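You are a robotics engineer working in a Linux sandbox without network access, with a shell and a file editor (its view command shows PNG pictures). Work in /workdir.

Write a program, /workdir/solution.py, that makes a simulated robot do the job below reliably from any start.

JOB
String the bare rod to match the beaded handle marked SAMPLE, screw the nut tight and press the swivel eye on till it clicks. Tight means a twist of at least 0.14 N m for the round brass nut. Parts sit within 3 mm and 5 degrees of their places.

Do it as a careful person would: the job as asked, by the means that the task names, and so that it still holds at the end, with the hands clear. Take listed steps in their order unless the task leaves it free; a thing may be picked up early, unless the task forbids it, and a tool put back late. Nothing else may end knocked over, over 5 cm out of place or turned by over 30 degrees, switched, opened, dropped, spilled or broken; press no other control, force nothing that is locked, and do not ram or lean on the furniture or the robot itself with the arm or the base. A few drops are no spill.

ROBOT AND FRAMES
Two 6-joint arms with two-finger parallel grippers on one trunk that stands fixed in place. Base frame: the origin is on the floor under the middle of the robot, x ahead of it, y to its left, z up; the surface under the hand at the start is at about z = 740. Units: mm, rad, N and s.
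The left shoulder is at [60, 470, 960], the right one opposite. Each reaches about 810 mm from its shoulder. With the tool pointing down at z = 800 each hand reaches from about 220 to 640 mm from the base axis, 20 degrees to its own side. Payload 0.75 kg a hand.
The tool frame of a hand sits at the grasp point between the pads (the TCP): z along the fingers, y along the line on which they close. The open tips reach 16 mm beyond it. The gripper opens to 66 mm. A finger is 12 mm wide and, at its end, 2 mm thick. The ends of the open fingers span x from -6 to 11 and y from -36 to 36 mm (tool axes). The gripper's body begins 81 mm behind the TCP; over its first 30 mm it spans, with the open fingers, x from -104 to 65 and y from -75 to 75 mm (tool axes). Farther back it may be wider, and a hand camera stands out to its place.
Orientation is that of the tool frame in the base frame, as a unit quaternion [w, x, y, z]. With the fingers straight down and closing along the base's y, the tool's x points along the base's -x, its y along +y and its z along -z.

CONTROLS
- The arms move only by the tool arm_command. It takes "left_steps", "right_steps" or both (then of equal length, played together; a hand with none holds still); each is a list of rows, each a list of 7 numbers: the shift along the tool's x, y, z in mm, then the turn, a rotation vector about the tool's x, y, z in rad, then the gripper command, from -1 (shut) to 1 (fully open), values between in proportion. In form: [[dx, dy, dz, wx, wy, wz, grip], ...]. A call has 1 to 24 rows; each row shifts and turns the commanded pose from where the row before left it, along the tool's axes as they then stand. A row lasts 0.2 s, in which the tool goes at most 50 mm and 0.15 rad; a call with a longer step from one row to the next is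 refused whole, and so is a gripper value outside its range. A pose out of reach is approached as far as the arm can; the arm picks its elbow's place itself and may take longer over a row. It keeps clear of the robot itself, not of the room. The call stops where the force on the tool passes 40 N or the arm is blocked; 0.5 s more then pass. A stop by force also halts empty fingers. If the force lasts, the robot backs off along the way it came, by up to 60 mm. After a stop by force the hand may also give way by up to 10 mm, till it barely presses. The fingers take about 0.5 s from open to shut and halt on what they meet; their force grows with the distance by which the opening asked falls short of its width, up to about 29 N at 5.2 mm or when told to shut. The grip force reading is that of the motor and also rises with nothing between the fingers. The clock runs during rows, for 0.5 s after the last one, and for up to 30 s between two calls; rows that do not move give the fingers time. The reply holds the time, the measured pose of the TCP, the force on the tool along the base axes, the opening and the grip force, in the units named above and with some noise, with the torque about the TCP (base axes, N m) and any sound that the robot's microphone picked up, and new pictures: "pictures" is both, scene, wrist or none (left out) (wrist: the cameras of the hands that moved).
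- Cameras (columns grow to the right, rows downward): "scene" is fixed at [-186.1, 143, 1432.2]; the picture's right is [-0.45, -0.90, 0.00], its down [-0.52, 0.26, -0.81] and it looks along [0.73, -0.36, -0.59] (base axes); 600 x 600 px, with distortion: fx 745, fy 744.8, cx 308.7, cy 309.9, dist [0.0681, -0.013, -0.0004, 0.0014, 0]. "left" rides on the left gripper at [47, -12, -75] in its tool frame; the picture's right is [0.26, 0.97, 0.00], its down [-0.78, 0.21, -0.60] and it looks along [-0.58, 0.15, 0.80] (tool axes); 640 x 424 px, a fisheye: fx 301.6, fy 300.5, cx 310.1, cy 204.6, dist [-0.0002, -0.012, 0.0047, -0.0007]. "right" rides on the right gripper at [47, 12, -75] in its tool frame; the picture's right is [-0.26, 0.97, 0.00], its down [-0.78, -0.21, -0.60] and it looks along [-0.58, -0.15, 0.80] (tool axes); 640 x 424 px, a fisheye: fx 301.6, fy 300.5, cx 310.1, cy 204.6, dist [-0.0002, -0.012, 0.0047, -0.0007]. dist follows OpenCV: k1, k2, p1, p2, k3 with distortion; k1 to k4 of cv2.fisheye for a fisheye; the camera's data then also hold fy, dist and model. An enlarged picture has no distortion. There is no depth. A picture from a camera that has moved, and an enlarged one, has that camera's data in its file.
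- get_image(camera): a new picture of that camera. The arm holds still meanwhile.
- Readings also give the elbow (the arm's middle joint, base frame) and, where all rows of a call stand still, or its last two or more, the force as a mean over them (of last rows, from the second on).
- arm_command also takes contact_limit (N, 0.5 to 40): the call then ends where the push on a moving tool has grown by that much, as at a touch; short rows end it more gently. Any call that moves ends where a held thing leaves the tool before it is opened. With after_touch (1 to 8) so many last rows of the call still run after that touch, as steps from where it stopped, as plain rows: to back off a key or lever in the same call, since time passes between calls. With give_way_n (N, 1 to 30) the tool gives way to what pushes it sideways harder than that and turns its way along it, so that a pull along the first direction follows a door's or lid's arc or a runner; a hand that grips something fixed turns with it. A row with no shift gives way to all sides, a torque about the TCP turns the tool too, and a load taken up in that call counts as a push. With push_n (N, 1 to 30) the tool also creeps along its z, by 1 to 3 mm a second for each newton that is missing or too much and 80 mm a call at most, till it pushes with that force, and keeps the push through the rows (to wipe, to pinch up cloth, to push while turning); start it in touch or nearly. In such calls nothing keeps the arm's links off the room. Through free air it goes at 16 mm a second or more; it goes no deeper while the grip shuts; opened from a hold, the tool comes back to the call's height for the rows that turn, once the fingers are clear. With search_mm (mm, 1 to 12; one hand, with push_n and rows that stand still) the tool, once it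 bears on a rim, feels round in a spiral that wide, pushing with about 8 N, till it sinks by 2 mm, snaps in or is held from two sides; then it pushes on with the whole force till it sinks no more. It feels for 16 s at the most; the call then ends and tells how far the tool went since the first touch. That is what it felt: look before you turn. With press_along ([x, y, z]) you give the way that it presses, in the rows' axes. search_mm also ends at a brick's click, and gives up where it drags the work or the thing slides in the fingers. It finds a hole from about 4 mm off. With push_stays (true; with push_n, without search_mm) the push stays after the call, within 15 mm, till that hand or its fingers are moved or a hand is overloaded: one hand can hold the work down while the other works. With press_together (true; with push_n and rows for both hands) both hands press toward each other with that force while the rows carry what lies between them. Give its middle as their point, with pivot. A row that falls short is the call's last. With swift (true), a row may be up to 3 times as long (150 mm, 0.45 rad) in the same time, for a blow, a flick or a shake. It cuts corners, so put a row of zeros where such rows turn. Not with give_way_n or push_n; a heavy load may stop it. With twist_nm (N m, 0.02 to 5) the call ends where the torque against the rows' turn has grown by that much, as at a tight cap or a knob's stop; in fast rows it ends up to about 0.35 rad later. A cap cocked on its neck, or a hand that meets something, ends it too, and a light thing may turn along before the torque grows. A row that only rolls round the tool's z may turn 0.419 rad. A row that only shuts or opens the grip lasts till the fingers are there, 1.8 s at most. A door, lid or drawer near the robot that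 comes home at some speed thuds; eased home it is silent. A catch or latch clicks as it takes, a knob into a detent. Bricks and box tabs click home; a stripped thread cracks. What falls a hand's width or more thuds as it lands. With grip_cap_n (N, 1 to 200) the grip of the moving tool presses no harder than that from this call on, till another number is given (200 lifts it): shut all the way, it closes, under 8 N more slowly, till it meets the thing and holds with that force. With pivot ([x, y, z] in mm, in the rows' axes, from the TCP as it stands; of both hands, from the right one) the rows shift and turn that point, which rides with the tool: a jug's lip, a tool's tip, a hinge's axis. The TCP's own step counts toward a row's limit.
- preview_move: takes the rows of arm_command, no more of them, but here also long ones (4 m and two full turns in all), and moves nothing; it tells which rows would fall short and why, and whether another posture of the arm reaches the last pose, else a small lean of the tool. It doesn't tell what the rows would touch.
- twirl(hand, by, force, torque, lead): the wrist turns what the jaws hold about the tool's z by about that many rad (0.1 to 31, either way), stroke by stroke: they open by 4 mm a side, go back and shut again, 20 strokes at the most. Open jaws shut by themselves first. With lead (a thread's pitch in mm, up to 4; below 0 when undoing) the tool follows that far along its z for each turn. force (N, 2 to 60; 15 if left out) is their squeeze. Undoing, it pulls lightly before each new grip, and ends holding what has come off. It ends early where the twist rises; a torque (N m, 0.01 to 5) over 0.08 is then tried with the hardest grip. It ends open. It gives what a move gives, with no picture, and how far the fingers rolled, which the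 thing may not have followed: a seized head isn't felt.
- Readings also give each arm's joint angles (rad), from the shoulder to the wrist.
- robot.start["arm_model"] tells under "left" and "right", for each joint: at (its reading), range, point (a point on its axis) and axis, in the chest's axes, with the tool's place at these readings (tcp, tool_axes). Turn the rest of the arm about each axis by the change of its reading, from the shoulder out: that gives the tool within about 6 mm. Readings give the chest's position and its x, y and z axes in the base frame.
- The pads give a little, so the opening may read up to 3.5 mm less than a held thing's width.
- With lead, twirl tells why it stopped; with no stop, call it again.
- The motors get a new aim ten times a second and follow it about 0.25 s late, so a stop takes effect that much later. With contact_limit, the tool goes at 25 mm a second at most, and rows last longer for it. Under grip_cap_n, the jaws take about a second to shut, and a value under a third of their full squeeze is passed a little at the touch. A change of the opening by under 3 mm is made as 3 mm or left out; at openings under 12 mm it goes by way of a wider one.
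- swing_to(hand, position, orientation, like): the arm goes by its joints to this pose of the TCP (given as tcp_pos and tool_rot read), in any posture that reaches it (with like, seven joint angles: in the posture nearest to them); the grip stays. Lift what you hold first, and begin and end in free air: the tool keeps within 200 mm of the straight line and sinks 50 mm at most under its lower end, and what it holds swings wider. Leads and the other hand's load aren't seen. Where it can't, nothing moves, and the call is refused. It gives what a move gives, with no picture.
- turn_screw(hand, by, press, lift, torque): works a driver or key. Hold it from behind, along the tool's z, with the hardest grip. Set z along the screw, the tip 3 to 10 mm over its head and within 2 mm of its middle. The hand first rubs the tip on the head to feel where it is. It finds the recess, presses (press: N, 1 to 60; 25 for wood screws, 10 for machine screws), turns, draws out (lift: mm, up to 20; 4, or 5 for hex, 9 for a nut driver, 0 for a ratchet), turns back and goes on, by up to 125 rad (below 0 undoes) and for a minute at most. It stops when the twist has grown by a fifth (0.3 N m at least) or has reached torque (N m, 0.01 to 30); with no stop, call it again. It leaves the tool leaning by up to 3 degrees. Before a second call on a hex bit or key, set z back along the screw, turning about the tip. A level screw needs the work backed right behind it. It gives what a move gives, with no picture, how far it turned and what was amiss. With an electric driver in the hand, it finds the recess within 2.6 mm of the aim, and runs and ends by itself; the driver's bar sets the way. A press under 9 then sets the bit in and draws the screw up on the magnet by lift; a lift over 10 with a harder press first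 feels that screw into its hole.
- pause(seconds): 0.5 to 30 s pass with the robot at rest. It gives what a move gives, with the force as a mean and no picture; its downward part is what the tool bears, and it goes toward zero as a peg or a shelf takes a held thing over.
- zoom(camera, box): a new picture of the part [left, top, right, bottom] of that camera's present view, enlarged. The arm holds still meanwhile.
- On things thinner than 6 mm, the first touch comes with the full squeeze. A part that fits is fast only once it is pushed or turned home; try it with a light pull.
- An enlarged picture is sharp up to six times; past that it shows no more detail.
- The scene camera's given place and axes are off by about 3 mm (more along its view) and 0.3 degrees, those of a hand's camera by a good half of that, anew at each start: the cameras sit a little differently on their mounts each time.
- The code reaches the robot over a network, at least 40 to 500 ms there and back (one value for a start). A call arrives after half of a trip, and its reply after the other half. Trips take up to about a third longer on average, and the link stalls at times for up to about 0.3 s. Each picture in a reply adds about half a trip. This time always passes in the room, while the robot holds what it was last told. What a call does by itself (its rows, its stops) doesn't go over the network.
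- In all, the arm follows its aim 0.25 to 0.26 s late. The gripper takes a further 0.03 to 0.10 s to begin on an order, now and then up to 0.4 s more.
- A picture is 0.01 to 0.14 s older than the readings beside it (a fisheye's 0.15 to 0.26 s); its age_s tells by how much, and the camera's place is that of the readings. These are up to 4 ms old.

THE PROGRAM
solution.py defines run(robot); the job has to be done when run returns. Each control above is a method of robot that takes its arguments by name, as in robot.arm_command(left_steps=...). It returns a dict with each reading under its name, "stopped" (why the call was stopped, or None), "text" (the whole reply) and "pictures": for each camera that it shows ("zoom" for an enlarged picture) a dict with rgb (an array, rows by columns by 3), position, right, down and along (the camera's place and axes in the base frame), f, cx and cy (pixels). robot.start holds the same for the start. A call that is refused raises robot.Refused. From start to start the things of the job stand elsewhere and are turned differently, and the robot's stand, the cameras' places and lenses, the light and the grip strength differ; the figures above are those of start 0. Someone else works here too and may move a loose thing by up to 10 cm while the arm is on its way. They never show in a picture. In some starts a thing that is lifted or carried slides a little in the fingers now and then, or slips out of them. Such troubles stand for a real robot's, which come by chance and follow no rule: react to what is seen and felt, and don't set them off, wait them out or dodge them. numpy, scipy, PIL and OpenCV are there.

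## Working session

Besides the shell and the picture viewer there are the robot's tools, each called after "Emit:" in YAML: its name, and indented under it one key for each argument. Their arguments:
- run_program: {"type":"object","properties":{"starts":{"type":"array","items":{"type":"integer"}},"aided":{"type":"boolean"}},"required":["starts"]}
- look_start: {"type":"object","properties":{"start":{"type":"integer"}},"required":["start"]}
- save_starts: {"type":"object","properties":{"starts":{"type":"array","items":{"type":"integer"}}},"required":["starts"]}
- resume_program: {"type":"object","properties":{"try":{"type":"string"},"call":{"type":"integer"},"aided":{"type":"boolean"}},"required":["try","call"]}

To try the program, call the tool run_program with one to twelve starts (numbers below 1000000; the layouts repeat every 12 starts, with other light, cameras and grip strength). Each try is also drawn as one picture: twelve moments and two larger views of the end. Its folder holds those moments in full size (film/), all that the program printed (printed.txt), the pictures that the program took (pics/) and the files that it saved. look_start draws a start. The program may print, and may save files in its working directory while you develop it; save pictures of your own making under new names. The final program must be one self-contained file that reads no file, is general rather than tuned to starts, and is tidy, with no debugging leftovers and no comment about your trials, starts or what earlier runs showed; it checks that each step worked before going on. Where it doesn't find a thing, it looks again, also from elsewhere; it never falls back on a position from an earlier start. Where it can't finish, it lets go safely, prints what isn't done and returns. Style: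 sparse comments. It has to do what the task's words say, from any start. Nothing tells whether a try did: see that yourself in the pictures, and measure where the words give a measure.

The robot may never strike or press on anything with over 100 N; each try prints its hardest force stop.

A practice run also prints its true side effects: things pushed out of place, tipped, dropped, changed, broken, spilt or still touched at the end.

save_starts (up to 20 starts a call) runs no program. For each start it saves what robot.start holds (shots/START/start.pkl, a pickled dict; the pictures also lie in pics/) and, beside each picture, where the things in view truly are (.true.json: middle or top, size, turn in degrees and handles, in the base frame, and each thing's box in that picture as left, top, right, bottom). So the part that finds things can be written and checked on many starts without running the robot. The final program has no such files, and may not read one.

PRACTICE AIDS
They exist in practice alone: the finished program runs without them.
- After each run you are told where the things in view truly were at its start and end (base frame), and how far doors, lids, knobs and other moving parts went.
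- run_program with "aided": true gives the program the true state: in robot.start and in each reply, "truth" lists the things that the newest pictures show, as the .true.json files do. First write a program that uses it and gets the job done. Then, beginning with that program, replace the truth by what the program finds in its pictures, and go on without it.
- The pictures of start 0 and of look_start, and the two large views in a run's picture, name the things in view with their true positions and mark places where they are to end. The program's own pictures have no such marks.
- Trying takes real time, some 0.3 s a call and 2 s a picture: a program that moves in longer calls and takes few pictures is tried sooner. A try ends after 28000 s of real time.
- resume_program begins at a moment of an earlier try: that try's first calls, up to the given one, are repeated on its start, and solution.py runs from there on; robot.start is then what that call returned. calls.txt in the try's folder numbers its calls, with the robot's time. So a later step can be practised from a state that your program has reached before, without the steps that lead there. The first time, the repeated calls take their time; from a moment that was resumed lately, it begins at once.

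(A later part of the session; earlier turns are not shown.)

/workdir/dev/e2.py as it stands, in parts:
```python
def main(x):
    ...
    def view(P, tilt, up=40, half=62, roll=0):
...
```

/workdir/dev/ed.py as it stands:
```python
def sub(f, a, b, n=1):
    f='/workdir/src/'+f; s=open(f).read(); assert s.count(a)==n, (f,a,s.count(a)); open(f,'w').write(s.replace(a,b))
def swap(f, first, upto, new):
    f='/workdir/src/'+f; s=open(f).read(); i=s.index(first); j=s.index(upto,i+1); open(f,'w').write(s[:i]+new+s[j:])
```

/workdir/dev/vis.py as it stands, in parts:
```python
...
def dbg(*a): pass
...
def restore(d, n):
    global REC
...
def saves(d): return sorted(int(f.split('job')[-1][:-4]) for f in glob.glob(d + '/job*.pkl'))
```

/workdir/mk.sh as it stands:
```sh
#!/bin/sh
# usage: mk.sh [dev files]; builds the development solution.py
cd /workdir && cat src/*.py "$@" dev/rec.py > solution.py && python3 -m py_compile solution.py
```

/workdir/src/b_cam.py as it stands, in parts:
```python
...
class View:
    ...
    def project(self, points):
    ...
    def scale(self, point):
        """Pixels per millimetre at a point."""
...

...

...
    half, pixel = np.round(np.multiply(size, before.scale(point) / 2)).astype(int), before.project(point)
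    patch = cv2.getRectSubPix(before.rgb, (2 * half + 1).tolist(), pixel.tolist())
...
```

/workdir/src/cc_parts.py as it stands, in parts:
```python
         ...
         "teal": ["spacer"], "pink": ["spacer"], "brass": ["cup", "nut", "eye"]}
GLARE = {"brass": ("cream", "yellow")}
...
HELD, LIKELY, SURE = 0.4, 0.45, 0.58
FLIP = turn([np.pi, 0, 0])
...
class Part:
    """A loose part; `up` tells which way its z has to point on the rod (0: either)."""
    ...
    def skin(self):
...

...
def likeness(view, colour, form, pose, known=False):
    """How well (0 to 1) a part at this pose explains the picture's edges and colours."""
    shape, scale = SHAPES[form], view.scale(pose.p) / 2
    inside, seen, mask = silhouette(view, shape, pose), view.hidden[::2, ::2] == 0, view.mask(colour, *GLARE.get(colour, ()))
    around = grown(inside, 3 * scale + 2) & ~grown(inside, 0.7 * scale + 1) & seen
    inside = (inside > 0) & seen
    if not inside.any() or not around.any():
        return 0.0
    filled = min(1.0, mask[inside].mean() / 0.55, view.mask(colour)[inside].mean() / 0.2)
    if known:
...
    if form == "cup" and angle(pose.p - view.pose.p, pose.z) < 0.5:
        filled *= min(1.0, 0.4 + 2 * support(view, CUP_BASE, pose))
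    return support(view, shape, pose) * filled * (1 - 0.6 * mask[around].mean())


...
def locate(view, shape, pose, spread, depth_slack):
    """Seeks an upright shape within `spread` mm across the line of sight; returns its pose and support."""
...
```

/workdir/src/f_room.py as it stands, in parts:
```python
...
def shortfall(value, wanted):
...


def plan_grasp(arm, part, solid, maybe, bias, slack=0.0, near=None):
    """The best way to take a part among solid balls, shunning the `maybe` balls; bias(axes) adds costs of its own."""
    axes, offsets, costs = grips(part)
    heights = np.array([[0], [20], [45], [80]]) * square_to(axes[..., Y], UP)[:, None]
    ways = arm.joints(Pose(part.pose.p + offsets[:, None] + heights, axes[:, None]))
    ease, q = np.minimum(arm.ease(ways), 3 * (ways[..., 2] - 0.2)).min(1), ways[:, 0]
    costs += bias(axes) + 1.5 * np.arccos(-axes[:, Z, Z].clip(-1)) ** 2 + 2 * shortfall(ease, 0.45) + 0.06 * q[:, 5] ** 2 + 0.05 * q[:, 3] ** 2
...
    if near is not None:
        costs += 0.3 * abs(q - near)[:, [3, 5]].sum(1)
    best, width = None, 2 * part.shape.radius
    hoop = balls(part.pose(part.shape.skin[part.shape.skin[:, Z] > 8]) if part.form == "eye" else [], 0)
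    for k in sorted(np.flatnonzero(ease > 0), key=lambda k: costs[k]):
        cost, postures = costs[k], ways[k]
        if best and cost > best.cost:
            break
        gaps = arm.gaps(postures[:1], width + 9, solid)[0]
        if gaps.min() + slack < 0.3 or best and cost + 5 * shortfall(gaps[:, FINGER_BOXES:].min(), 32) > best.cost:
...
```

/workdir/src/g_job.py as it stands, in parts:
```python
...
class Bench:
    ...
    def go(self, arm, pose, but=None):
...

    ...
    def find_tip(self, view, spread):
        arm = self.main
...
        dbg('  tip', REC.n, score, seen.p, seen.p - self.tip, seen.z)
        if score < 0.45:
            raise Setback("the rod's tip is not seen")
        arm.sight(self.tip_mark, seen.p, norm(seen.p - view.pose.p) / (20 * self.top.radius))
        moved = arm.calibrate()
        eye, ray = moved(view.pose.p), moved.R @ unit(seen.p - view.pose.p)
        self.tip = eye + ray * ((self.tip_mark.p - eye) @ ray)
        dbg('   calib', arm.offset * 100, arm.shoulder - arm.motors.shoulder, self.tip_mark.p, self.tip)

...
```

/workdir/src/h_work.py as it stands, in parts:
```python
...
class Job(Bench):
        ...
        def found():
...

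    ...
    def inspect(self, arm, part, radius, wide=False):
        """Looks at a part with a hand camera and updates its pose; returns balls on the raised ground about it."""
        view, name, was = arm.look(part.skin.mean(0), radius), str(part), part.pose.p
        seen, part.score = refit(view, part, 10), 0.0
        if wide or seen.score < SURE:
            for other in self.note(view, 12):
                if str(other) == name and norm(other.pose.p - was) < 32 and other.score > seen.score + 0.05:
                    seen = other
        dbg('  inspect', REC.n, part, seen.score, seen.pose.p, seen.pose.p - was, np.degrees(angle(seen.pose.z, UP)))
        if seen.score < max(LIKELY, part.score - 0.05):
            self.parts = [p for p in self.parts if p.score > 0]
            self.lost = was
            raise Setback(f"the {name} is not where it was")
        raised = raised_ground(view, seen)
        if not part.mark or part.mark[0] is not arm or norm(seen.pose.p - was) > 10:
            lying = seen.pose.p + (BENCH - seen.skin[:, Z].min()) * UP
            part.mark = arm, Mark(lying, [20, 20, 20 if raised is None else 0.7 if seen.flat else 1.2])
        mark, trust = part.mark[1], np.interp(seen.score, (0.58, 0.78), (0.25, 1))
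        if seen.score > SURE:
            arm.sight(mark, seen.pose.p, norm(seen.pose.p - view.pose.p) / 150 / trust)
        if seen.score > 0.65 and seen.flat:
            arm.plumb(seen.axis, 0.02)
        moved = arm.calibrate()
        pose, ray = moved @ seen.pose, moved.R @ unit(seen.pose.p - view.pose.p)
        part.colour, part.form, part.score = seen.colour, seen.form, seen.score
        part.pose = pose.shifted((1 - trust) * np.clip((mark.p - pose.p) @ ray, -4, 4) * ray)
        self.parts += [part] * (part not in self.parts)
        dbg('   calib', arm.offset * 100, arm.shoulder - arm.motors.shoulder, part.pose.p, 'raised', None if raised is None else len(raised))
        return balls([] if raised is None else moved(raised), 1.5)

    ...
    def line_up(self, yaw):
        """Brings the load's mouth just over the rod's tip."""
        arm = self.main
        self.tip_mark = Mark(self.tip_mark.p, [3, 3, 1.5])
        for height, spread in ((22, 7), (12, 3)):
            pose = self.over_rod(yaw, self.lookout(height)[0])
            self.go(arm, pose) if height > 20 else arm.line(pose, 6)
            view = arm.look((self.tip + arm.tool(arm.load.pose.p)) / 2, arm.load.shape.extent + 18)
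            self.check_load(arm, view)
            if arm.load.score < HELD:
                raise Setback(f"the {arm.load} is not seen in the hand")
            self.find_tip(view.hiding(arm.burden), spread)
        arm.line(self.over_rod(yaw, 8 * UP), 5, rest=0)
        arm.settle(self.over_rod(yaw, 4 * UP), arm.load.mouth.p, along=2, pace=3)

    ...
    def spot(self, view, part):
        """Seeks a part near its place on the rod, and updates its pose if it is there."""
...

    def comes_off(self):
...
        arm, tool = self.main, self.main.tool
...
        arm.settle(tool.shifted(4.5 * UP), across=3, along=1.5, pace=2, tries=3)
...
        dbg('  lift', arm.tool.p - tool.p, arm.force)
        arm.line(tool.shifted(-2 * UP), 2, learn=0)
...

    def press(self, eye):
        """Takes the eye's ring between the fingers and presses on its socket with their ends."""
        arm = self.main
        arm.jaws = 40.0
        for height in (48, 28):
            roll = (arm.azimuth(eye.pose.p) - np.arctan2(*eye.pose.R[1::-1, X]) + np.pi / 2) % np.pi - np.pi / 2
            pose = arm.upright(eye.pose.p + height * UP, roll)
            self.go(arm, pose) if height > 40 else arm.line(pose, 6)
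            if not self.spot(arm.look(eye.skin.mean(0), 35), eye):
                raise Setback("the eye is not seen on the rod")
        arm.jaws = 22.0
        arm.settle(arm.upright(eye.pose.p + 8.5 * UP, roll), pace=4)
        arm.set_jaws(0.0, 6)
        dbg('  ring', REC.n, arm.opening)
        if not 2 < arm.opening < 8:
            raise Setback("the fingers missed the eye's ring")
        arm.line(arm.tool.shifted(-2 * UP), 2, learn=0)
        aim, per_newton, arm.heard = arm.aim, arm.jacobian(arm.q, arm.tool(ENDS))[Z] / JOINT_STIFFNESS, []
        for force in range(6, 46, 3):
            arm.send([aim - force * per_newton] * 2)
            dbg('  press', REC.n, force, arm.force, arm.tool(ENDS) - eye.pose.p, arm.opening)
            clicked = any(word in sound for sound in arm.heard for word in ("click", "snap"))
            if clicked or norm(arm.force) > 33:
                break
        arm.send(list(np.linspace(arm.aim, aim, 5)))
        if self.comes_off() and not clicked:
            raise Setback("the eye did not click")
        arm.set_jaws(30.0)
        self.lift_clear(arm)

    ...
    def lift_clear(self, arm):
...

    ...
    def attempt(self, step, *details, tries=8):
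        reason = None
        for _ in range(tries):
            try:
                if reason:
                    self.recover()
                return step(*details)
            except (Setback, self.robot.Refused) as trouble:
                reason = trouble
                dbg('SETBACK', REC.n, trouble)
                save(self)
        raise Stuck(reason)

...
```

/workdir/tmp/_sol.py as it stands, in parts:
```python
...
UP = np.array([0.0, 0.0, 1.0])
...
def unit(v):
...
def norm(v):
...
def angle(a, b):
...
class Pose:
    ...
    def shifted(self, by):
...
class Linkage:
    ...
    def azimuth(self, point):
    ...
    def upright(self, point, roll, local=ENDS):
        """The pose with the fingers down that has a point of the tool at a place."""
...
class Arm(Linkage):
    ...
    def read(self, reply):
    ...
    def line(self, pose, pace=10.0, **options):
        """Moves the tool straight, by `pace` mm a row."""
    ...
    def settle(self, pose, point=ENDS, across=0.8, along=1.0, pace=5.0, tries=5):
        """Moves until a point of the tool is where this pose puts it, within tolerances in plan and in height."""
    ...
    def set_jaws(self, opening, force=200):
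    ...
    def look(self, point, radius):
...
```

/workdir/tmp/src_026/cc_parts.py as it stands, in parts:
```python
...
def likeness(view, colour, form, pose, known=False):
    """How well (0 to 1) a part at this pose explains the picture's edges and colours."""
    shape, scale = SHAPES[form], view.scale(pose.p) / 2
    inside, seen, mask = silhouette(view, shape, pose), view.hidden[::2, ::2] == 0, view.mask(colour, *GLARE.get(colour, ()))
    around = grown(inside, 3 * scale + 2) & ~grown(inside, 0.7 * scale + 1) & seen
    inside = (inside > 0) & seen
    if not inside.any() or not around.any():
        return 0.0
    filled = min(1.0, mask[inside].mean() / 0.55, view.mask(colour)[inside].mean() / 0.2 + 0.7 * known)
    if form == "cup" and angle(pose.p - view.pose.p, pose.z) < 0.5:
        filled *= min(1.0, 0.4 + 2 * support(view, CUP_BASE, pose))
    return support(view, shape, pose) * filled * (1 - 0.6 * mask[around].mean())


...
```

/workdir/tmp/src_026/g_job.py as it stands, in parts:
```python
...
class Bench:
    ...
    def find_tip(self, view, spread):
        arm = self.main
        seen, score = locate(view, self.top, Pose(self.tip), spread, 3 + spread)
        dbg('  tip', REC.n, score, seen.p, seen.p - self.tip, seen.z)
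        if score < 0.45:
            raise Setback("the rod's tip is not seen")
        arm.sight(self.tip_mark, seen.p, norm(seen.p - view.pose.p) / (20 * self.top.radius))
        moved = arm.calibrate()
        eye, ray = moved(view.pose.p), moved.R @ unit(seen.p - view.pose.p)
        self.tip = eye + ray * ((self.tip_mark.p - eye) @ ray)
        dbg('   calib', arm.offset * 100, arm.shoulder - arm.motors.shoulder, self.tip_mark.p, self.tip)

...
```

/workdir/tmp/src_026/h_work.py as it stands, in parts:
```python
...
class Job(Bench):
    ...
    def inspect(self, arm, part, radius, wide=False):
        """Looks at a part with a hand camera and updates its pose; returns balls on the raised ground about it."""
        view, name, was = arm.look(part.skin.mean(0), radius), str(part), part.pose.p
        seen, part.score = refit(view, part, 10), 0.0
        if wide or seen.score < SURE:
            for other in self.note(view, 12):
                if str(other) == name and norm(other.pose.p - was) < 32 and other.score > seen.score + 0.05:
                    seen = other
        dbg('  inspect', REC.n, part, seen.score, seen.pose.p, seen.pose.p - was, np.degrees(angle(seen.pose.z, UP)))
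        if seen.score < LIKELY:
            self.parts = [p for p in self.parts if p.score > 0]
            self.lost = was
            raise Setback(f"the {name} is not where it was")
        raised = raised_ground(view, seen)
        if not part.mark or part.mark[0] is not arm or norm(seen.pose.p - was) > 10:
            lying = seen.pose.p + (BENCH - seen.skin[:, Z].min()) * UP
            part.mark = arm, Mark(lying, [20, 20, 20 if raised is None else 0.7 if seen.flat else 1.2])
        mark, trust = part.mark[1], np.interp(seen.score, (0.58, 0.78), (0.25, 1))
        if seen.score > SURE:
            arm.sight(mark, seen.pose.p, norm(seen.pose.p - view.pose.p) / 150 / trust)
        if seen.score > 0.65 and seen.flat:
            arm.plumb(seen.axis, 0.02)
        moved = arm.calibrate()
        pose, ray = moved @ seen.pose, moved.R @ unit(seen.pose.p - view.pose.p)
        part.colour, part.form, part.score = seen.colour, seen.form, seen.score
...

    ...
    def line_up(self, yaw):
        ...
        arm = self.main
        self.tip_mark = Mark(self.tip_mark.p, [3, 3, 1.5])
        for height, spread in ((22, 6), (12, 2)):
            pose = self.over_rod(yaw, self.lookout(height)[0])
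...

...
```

View /workdir/tmp/a.png

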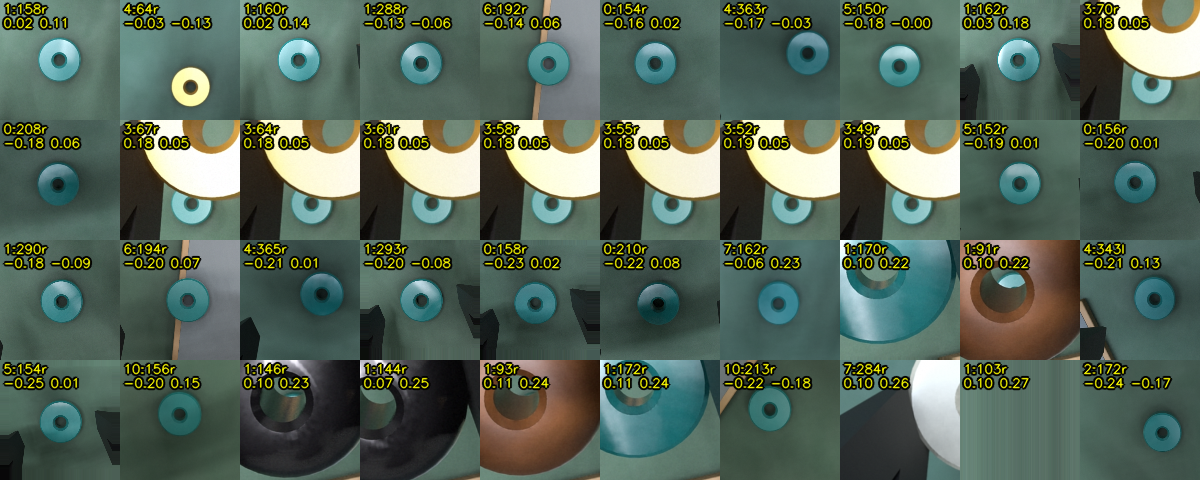

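```bash
cd /workdir && python3 - <<'E'
exec(open('dev/ed.py').read())
sub('cc_parts.py',''' / 0.2 + 0.7 * known)
''',''' / 0.2)
    if known:
        filled = max(filled, 0.65)
    elif colour == "cream" and angle(view.pose.p - pose.p, UP) < GLARE_ANGLE:
        filled *= 0.6
''')
sub('cc_parts.py','''GLARE = {"brass": ("cream", "yellow")}
''','''GLARE = {"brass": ("cream", "yellow")}
GLARE_ANGLE = 0.12  # A level face mirrors the lamps when it is seen from straight above.
''')
sub('f_room.py','''    if near is not None:
''','''    if part.flat:
        costs += 2 * shortfall(np.linalg.norm((offsets + axes @ arm.mount.p)[:, :2], axis=1) / 140, 2 * GLARE_ANGLE)
    if near is not None:
''')
sub('h_work.py','if seen.score < LIKELY:','if seen.score < max(LIKELY, part.score - 0.05):')
sub('g_job.py','''        seen, score = locate(view, self.top, Pose(self.tip), spread, 3 + spread)
''','''        guesses = [Pose(self.tip + deeper * unit(self.tip - view.pose.p)) for deeper in (0, -3, 3)]
        seen, score = max((locate(view, self.top, guess, spread, 3 + spread) for guess in guesses), key=lambda found: found[1])
''')
sub('h_work.py','((22, 6), (12, 2))','((22, 7), (12, 3))')
swap('h_work.py','    def comes_off(self','    def press(self','''    def comes_off(self):
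        """Pulls lightly at the gripped eye, and sees whether its socket parts from the end cup."""
        arm, tool = self.main, self.main.tool
        cup, socket = tool([(12, 2, 45), (12, 2, 16)])
        before = arm.look((cup + socket) / 2, 22)
        arm.settle(tool.shifted(4.5 * UP), across=3, along=1.5, pace=2, tries=3)
        after = arm.look((cup + socket) / 2, 22)
        dbg('  lift', arm.tool.p - tool.p, arm.force)
        arm.line(tool.shifted(-2 * UP), 2, learn=0)
        zoomed = max(np.arange(0.97, 1.09, 0.01), key=lambda zoomed: track(before, after, zoomed, cup, (30, 12))[0])
        parted = track(before, after, zoomed, cup, (30, 12))[1] - track(before, after, zoomed, socket, (12, 3))[1]
        dbg('  pull', REC.n, parted)
        return norm(parted) > 0.8

''')
s=open('src/b_cam.py').read().rstrip('\n')+'''


def track(before, after, zoomed, point, size):
    """Finds the patch about a point in a later, zoomed view; returns how well it matches and its shift (mm)."""
    half, pixel = np.round(np.multiply(size, before.scale(point) / 2)).astype(int), before.project(point)
    patch = cv2.getRectSubPix(before.rgb, (2 * half + 1).tolist(), pixel.tolist())
    matches = cv2.matchTemplate(cv2.resize(after.rgb, None, fx=zoomed, fy=zoomed), patch, cv2.TM_CCOEFF_NORMED)
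    _, best, _, corner = cv2.minMaxLoc(matches)
    return best, (corner + half - pixel) / before.scale(point)


'''
open('src/b_cam.py','w').write(s)
E
python3 -c "
exec(open('dev/vis.py').read())
for s in (2,5,9): print(s, saves(f'runs/026_start{s}')[-4:])"
cat > dev/e9.py <<'E'
def run(robot):
    job = restore('/workdir/runs/026_start5/job468.pkl', robot)
    eye = Part('brass', 'eye', Pose([*job.tip[:2], job.tip[Z] - 0.45]))
    arm = job.main; arm.jaws = 40.0
    for height in (48, 28):
        roll = (arm.azimuth(eye.pose.p) - np.arctan2(*eye.pose.R[1::-1, X]) + np.pi / 2) % np.pi - np.pi / 2
        pose = arm.upright(eye.pose.p + height * UP, roll)
        job.go(arm, pose) if height > 40 else arm.line(pose, 6)
        job.spot(arm.look(eye.skin.mean(0), 35), eye)
    arm.jaws = 22.0
    arm.settle(arm.upright(eye.pose.p + 8.5 * UP, roll), pace=4)
    arm.set_jaws(0.0, 6)
    arm.line(arm.tool.shifted(-2 * UP), 2, learn=0)
    dbg('loose:', job.comes_off(), job.comes_off())
    arm.set_jaws(30.0); job.lift_clear(arm)
    job.press(eye)
E
```

```text
2 [425, 500, 526, 553]
5 [371, 440, 466, 493]
9 [482, 504, 519, 546]
```

```bash
cd /workdir && sed -i 's/job468/job466/' dev/e9.py && ./mk.sh dev/e9.py && sed -n 464,468p runs/026_start5/calls.txt | cut -c1-100
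```

```text
464 762.8 s arm_command
465 764.5 s arm_command
466 764.6 s zoom
467 771.2 s arm_command
468 775.6 s arm_command
```

Emit:
resume_program:
  try: "026_start5"
  call: 466
  aided: true

```text
start 5: the program ran to its end; ended at 819 s after 39 calls; force stops 0; side effects: none; picture: runs/027_start5/film.png
truly, at the start (base frame, mm): brass end cup middle [550.0, -27.0, 754.0], turned -159.0 degrees; brown bead middle [573.0, -237.0, 749.0], turned 175.0 degrees; cream spacer middle [572.0, -333.0, 744.0], turned -179.0 degrees; black bead middle [682.0, -195.0, 749.0], turned 81.0 degrees; teal spacer middle [294.0, -384.0, 744.0], turned -86.0 degrees; long red bead middle [308.0, -491.0, 755.0], turned 32.0 degrees; teal spacer middle [458.0, -52.0, 752.0], turned -109.0 degrees; black bead middle [570.0, -600.0, 753.0], turned 32.0 degrees; cream spacer middle [663.0, -459.0, 744.0], turned -44.0 degrees; brown bead middle [349.0, -194.0, 749.0], turned -149.0 degrees; brass end cup middle [451.0, -570.0, 754.0], turned 94.0 degrees; round brass nut middle [403.0, -328.0, 744.0], turned -80.0 degrees; swivel eye middle [361.0, 23.0, 746.0], turned -96.0 degrees; letter e type block middle [445.0, 143.0, 764.0], turned -90.0 degrees; letter m type block middle [445.0, 195.0, 764.0], turned -90.0 degrees; letter d type block middle [505.0, 143.0, 764.0], turned -90.0 degrees
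truly, at the end (base frame, mm): brass end cup middle [465.0, -270.0, 801.0], turned -136.0 degrees; brown bead middle [465.0, -271.0, 932.0], turned 72.0 degrees; cream spacer middle [465.0, -270.0, 829.0], turned 166.0 degrees; black bead middle [465.0, -271.0, 906.0], turned 104.0 degrees; teal spacer middle [465.0, -271.0, 855.0], turned -163.0 degrees; long red bead middle [465.0, -271.0, 874.0], turned -14.0 degrees; teal spacer middle [465.0, -271.0, 893.0], turned -128.0 degrees; black bead middle [465.0, -270.0, 842.0], turned 90.0 degrees; cream spacer middle [465.0, -271.0, 919.0], turned -61.0 degrees; brown bead middle [465.0, -270.0, 816.0], turned -160.0 degrees; brass end cup middle [465.0, -271.0, 947.0], turned 124.0 degrees; round brass nut middle [465.0, -272.0, 957.0], turned -88.0 degrees; swivel eye middle [465.0, -272.0, 983.0], turned -167.0 degrees; bare handle rod middle [465.0, -271.0, 860.0], turned -90.0 degrees; finished sample handle middle [650.0, -355.0, 875.0], turned -90.0 degrees; yellow bead middle [455.0, -135.0, 757.0], turned 90.0 degrees
```

```bash
cd /workdir && grep "pull\|lift\|loose\|heard" runs/027_start5/trace.txt; for s in 6 9; do grep "  grip \|  stroke\|spot .* brass nut" runs/026_start$s/trace.txt | cut -c1-150 | tail -12; done
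```

```text
  lift [-0.52 -0.02  3.81] [-8.5 -4.5 -4. ]
  pull 13 [ 0.19 -1.67]
  lift [-0.1  -0.17  5.01] [-8.5 -4.2 -3.1]
  pull 17 [-0.1  -1.66]
loose: True True
  # 30 arm_command heard: snap
  lift [0.51 1.34 4.21] [ 7.8  3.8 -2.8]
  pull 37 [-0.26  0.03]
  stroke 481 0.1  5.31 18.3 [ -0.5   -1.99 -17.17] [ 0.12 -0.04  0.04]
  grip 487 18.6 [0.07 0.01 1.1 ] [-12.  -11.2   0.2]
  stroke 488 0.1  5.31 18.3 [  1.05   2.22 -16.52] [-0.16  0.25  0.04]
  grip 493 18.9 [-0.28 -0.52 -1.17] [15.1 15.1  3.4]
  stroke 494 0.1  5.31 18.6 [ -0.66  -1.02 -17.49] [-0.24  0.04  0.02]
  grip 497 18.3 [-0.55 -1.33  0.92] [2.1 2.1 0.3]
  stroke 498 0.1 stopped in row 4 (right hand): the torque grew by the amount asked; th 0.95 18.3 [ -1.19  -1.41 -15.01] [-0.21  0.17 -0.16]
  grip 505 18.3 [ 0.48 -0.16 -0.5 ] [ -9.7 -10.2   0.9]
  stroke 506 0.23 stopped in row 8 (right hand): the torque grew by the amount asked; th 0.25 18.3 [  0.19   2.61 -17.13] [-0.22  0.13 -0.02]
  grip 512 18.3 [-1.52 -1.94  1.19] [-6.2 -6.9 -2. ]
  stroke 513 0.2 stopped in row 9 (right hand): the torque grew by the amount asked; th 0.31 18.0 [ -3.7   -2.37 -14.8 ] [-0.15  0.02 -0.01]
  spot 518 brass nut 0.82 0.8 [-0.15  0.04 -1.35] [0.01 0.   1.  ]
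  stroke 442 0.1  5.29 18.2 [ -1.25   0.29 -17.13] [-0.12  0.1   0.02]
  grip 445 18.8 [-0.92 -0.95  0.14] [ 7.5  4.5 -0.5]
  stroke 446 0.1  5.29 18.2 [ -1.32  -0.73 -16.24] [0.06 0.01 0.02]
  grip 450 18.8 [ 0.24 -0.23 -0.07] [-8.7 -6.8 -0.2]
  stroke 451 0.1  5.29 18.8 [  0.84   1.57 -17.13] [ 0.03 -0.01  0.03]
  grip 456 18.2 [2.03 0.89 0.62] [-8.9 -4.5  0.7]
  stroke 457 0.1 stopped in row 6 (right hand): the torque grew by the amount asked; th 1.28 18.2 [  1.47   1.09 -15.89] [ 0.05 -0.09 -0.14]
  grip 466 18.8 [ 0.4  -0.43  0.59] [10.5  6.7  2.2]
  stroke 467 0.23 stopped in row 13 (right hand): the torque grew by the amount asked; t 0.42 18.3 [ -0.55   0.04 -15.66] [ 0.19 -0.14  0.02]
  grip 476 18.8 [ 1.12  0.91 -1.64] [-5.  -3.1 -0.3]
  stroke 477 0.2 stopped in row 12 (right hand): the torque grew by the amount asked; t 0.41 18.2 [  0.42   1.95 -18.11] [ 0.26 -0.15  0.01]
  spot 482 brass nut 0.82 0.82 [-0.02  1.84 -0.42] [0.01 0.01 1.  ]
```

```bash
cd /workdir; grep -h "  spot" runs/02[46]_start*/trace.txt | awk '{k=$3" "$4; n[k]++; s[k]+=$5; if(!(k in m)||$5<m[k])m[k]=$5; if(!(k in f)||$6<f[k])f[k]=$6} END{for(k in n)print k,n[k],s[k]/n[k],m[k],f[k]}'; echo tips; grep -h "  tip " runs/026_start*/trace.txt | awk '{print $3}' | sort -n | head -14 | tr '\n' ' '; echo; grep -h "  handle" runs/02[46]_start*/trace.txt | sed 's/\[[^]]*\]//;s/\[[^]]*\]//' | awk '{print $3,$4}' | tr '\n' ';'; echo; grep -h "  stand " runs/02[46]_start*/trace.txt | awk '{print $3}' | sort -n | head -5| tr '\n' ' '; echo; grep -h "^camera" runs/02[46]_start*/trace.txt | awk '{print $NF}' | sort -n | head -5| tr '\n' ' '; python3 - <<'E'
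import glob,re,numpy as np
D=[]
for f in glob.glob('/workdir/runs/02[46]_start*/trace.txt'):
    for m in re.finditer(r'  down \d+ ([\d.]+) \[(.*?)\] \[(.*?)\]',open(f).read()): D.append([float(m[1]),*map(float,m[2].split()),*map(float,m[3].split())])
D=np.array(D); np.set_printoptions(precision=1,suppress=True)
for lo,hi in ((1,3),(6,9),(12,15),(15,99)):
    d=D[(D[:,0]>lo)&(D[:,0]<hi)]; print(lo,len(d),'z',np.sort(d[:,3])[-7:],'xy',np.sort(np.hypot(d[:,1],d[:,2]))[-5:],'fz',np.sort(d[:,6])[-5:])
E
```

```text
brass eye 24 0.812083 0.56 0.8
brown bead 24 0.688333 0.0 0.0
brass nut 31 0.808065 0.7 0.78
cream spacer 22 0.725 0.0 0.0
black bead 21 0.703333 0.5 0.59
brass cup 25 0.6976 0.0 0.0
teal spacer 25 0.7212 0.01 0.0
red bead 11 0.763636 0.73 0.66
tips
0.34 0.45 0.49 0.51 0.58 0.59 0.59 0.6 0.62 0.63 0.63 0.65 0.65 0.65 
0.79 0.85;0.79 0.84;0.77 0.84;0.77 0.85;0.76 0.85;0.71 0.85;0.76 0.83;0.77 0.86;0.79 0.83;0.78 0.85;0.78 0.85;0.79 0.85;
0.71 0.75 0.75 0.76 0.76 
0.77 0.8 0.82 0.85 0.86 1 137 z [2.4 2.5 2.6 2.9 3.1 3.1 3.9] xy [1.5 1.7 2.2 2.5 2.5] fz [4.5 4.6 4.7 4.9 5. ]
6 137 z [3.3 3.3 3.5 3.5 4.9 7.3 9. ] xy [1.6 1.9 2.  4.9 4.9] fz [ 5.8  6.5  6.9  9.2 13.8]
12 127 z [1.9 2.  2.4 2.7 2.8 3.7 4.2] xy [1.8 1.8 1.9 2.1 2.2] fz [4.6 5.7 7.4 7.9 9. ]
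15 117 z [2.  2.1 2.1 2.2 2.6 2.7 5.1] xy [1.9 1.9 2.  2.2 2.4] fz [4.3 4.4 4.4 4.5 4.6]
```

```bash
cd /workdir && grep -n "  spot" runs/02[46]_start*/trace.txt | awk '$6<0.6' | cut -c1-130; grep -h "  spot.*black" runs/02[46]_start*/trace.txt | awk '{print $5}' | sort -n | tr '\n' ' '; grep -B3 -A4 "  down [0-9]* 8 .* 4.[89][0-9]*\]" runs/02[46]_start*/trace.txt | cut -c1-150 | head -20
```

```text
runs/024_start1/trace.txt:66:  spot 74 brass cup 0.08 0.38 [7.39 2.2  2.2 ] [ 0. -0.  1.]
runs/024_start11/trace.txt:61:  spot 62 brass cup 0.32 0.89 [-1.84  0.4  -0.53] [ 0. -0.  1.]
runs/024_start4/trace.txt:119:  spot 122 brown bead 0.45 0.57 [ 0.31 -0.54  0.29] [-0.  0.  1.]
runs/024_start4/trace.txt:230:  spot 232 teal spacer 0.01 0.0 [-2.09  6.93  2.47] [0. 0. 1.]
runs/024_start8/trace.txt:145:  spot 148 cream spacer 0.0 0.0 [0. 0. 0.] [0. 0. 1.]
runs/024_start8/trace.txt:269:  spot 267 teal spacer 0.07 0.0 [7.49 2.61 4.47] [0. 0. 1.]
runs/026_start10/trace.txt:98:  spot 93 brown bead 0.0 0.0 [0. 0. 0.] [0. 0. 1.]
runs/026_start10/trace.txt:512:  spot 504 brass eye 0.56 0.8 [-0.58 -0.14  1.01] [-0.01 -0.    1.  ]
runs/026_start2/trace.txt:64:  spot 64 brass cup 0.51 0.76 [-0.46 -0.18  0.25] [ 0. -0.  1.]
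runs/026_start2/trace.txt:532:  spot 526 brass eye 0.59 0.82 [ 0.61 -0.15  2.12] [-0.   -0.01  1.  ]
runs/026_start5/trace.txt:64:  spot 64 brass cup 0.0 0.0 [0. 0. 0.] [0. 0. 1.]
runs/026_start5/trace.txt:160:  spot 148 black bead 0.5 0.64 [-0.69 -0.25  0.14] [-0.  0.  1.]
runs/026_start6/trace.txt:129:  spot 134 brown bead 0.43 0.56 [-2.23 -0.42 -0.67] [0. 0. 1.]
runs/026_start7/trace.txt:70:  spot 75 brass cup 0.42 0.84 [ 0.66 -1.04  0.11] [0. 0. 1.]
0.5 0.63 0.64 0.65 0.66 0.68 0.68 0.72 0.72 0.72 0.72 0.73 0.73 0.73 0.74 0.75 0.75 0.75 0.75 0.76 0.76 runs/026_start6/trace.txt-   settle [ 0.51 -0.73 -0.16] [ -8.7 -10.1  -3.8]
runs/026_start6/trace.txt-   settle [ 1.04  0.03 -2.75] [3.6 3.4 3.1]
runs/026_start6/trace.txt-  down 128 2 [0.24 0.07 1.51] [ 2.7  2.3 -2.2]
runs/026_start6/trace.txt:  down 129 8 [0.38 0.62 4.88] [8.  8.6 2.3]
runs/026_start6/trace.txt-  down 130 14 [0.32 0.7  3.66] [7.8 8.8 2.5]
runs/026_start6/trace.txt-  down 131 70 [0.38 2.39 1.26] [0.4 1.1 3.3]
runs/026_start6/trace.txt-  # 132 arm_command heard: thud
runs/026_start6/trace.txt-  spot 134 brown bead 0.43 0.56 [-2.23 -0.42 -0.67] [0. 0. 1.]
--
runs/026_start9/trace.txt-   settle [-1.31 -1.06  0.02] [ 7.4  4.5 -1.5]
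runs/026_start9/trace.txt-   settle [ 1.25 -0.02  2.39] [-6.1 -3.  -0.7]
runs/026_start9/trace.txt-  down 320 2 [ 0.47 -0.57  0.14] [0.3 0.3 3.8]
runs/026_start9/trace.txt:  down 321 8 [-0.06 -0.01 -0.39] [ 0.1 -0.2  4.8]
runs/026_start9/trace.txt-  down 322 14 [-0.23  0.08  0.78] [0.  0.  3.8]
runs/026_start9/trace.txt-  down 323 53.35 [ 0.29 -0.26 -0.11] [1.2 0.7 3.7]
runs/026_start9/trace.txt-  spot 326 cream spacer 0.77 0.92 [-0.5   0.03  0.71] [0. 0. 1.]
runs/026_start9/trace.txt-== fetch brown bead [ 684.56 -162.01  752.5 ] 0.72 call 326 t 555.4
```

```bash
cd /workdir && python3 - <<'E'
exec(open('dev/ed.py').read())
sub('h_work.py','if self.comes_off() and not clicked:','if not clicked and self.comes_off():')
sub('h_work.py','except (Setback, self.robot.Refused) as trouble:','except (Setback, self.robot.Refused, np.linalg.LinAlgError, cv2.error) as trouble:')
E
./mk.sh
```

```text
(no output)
```

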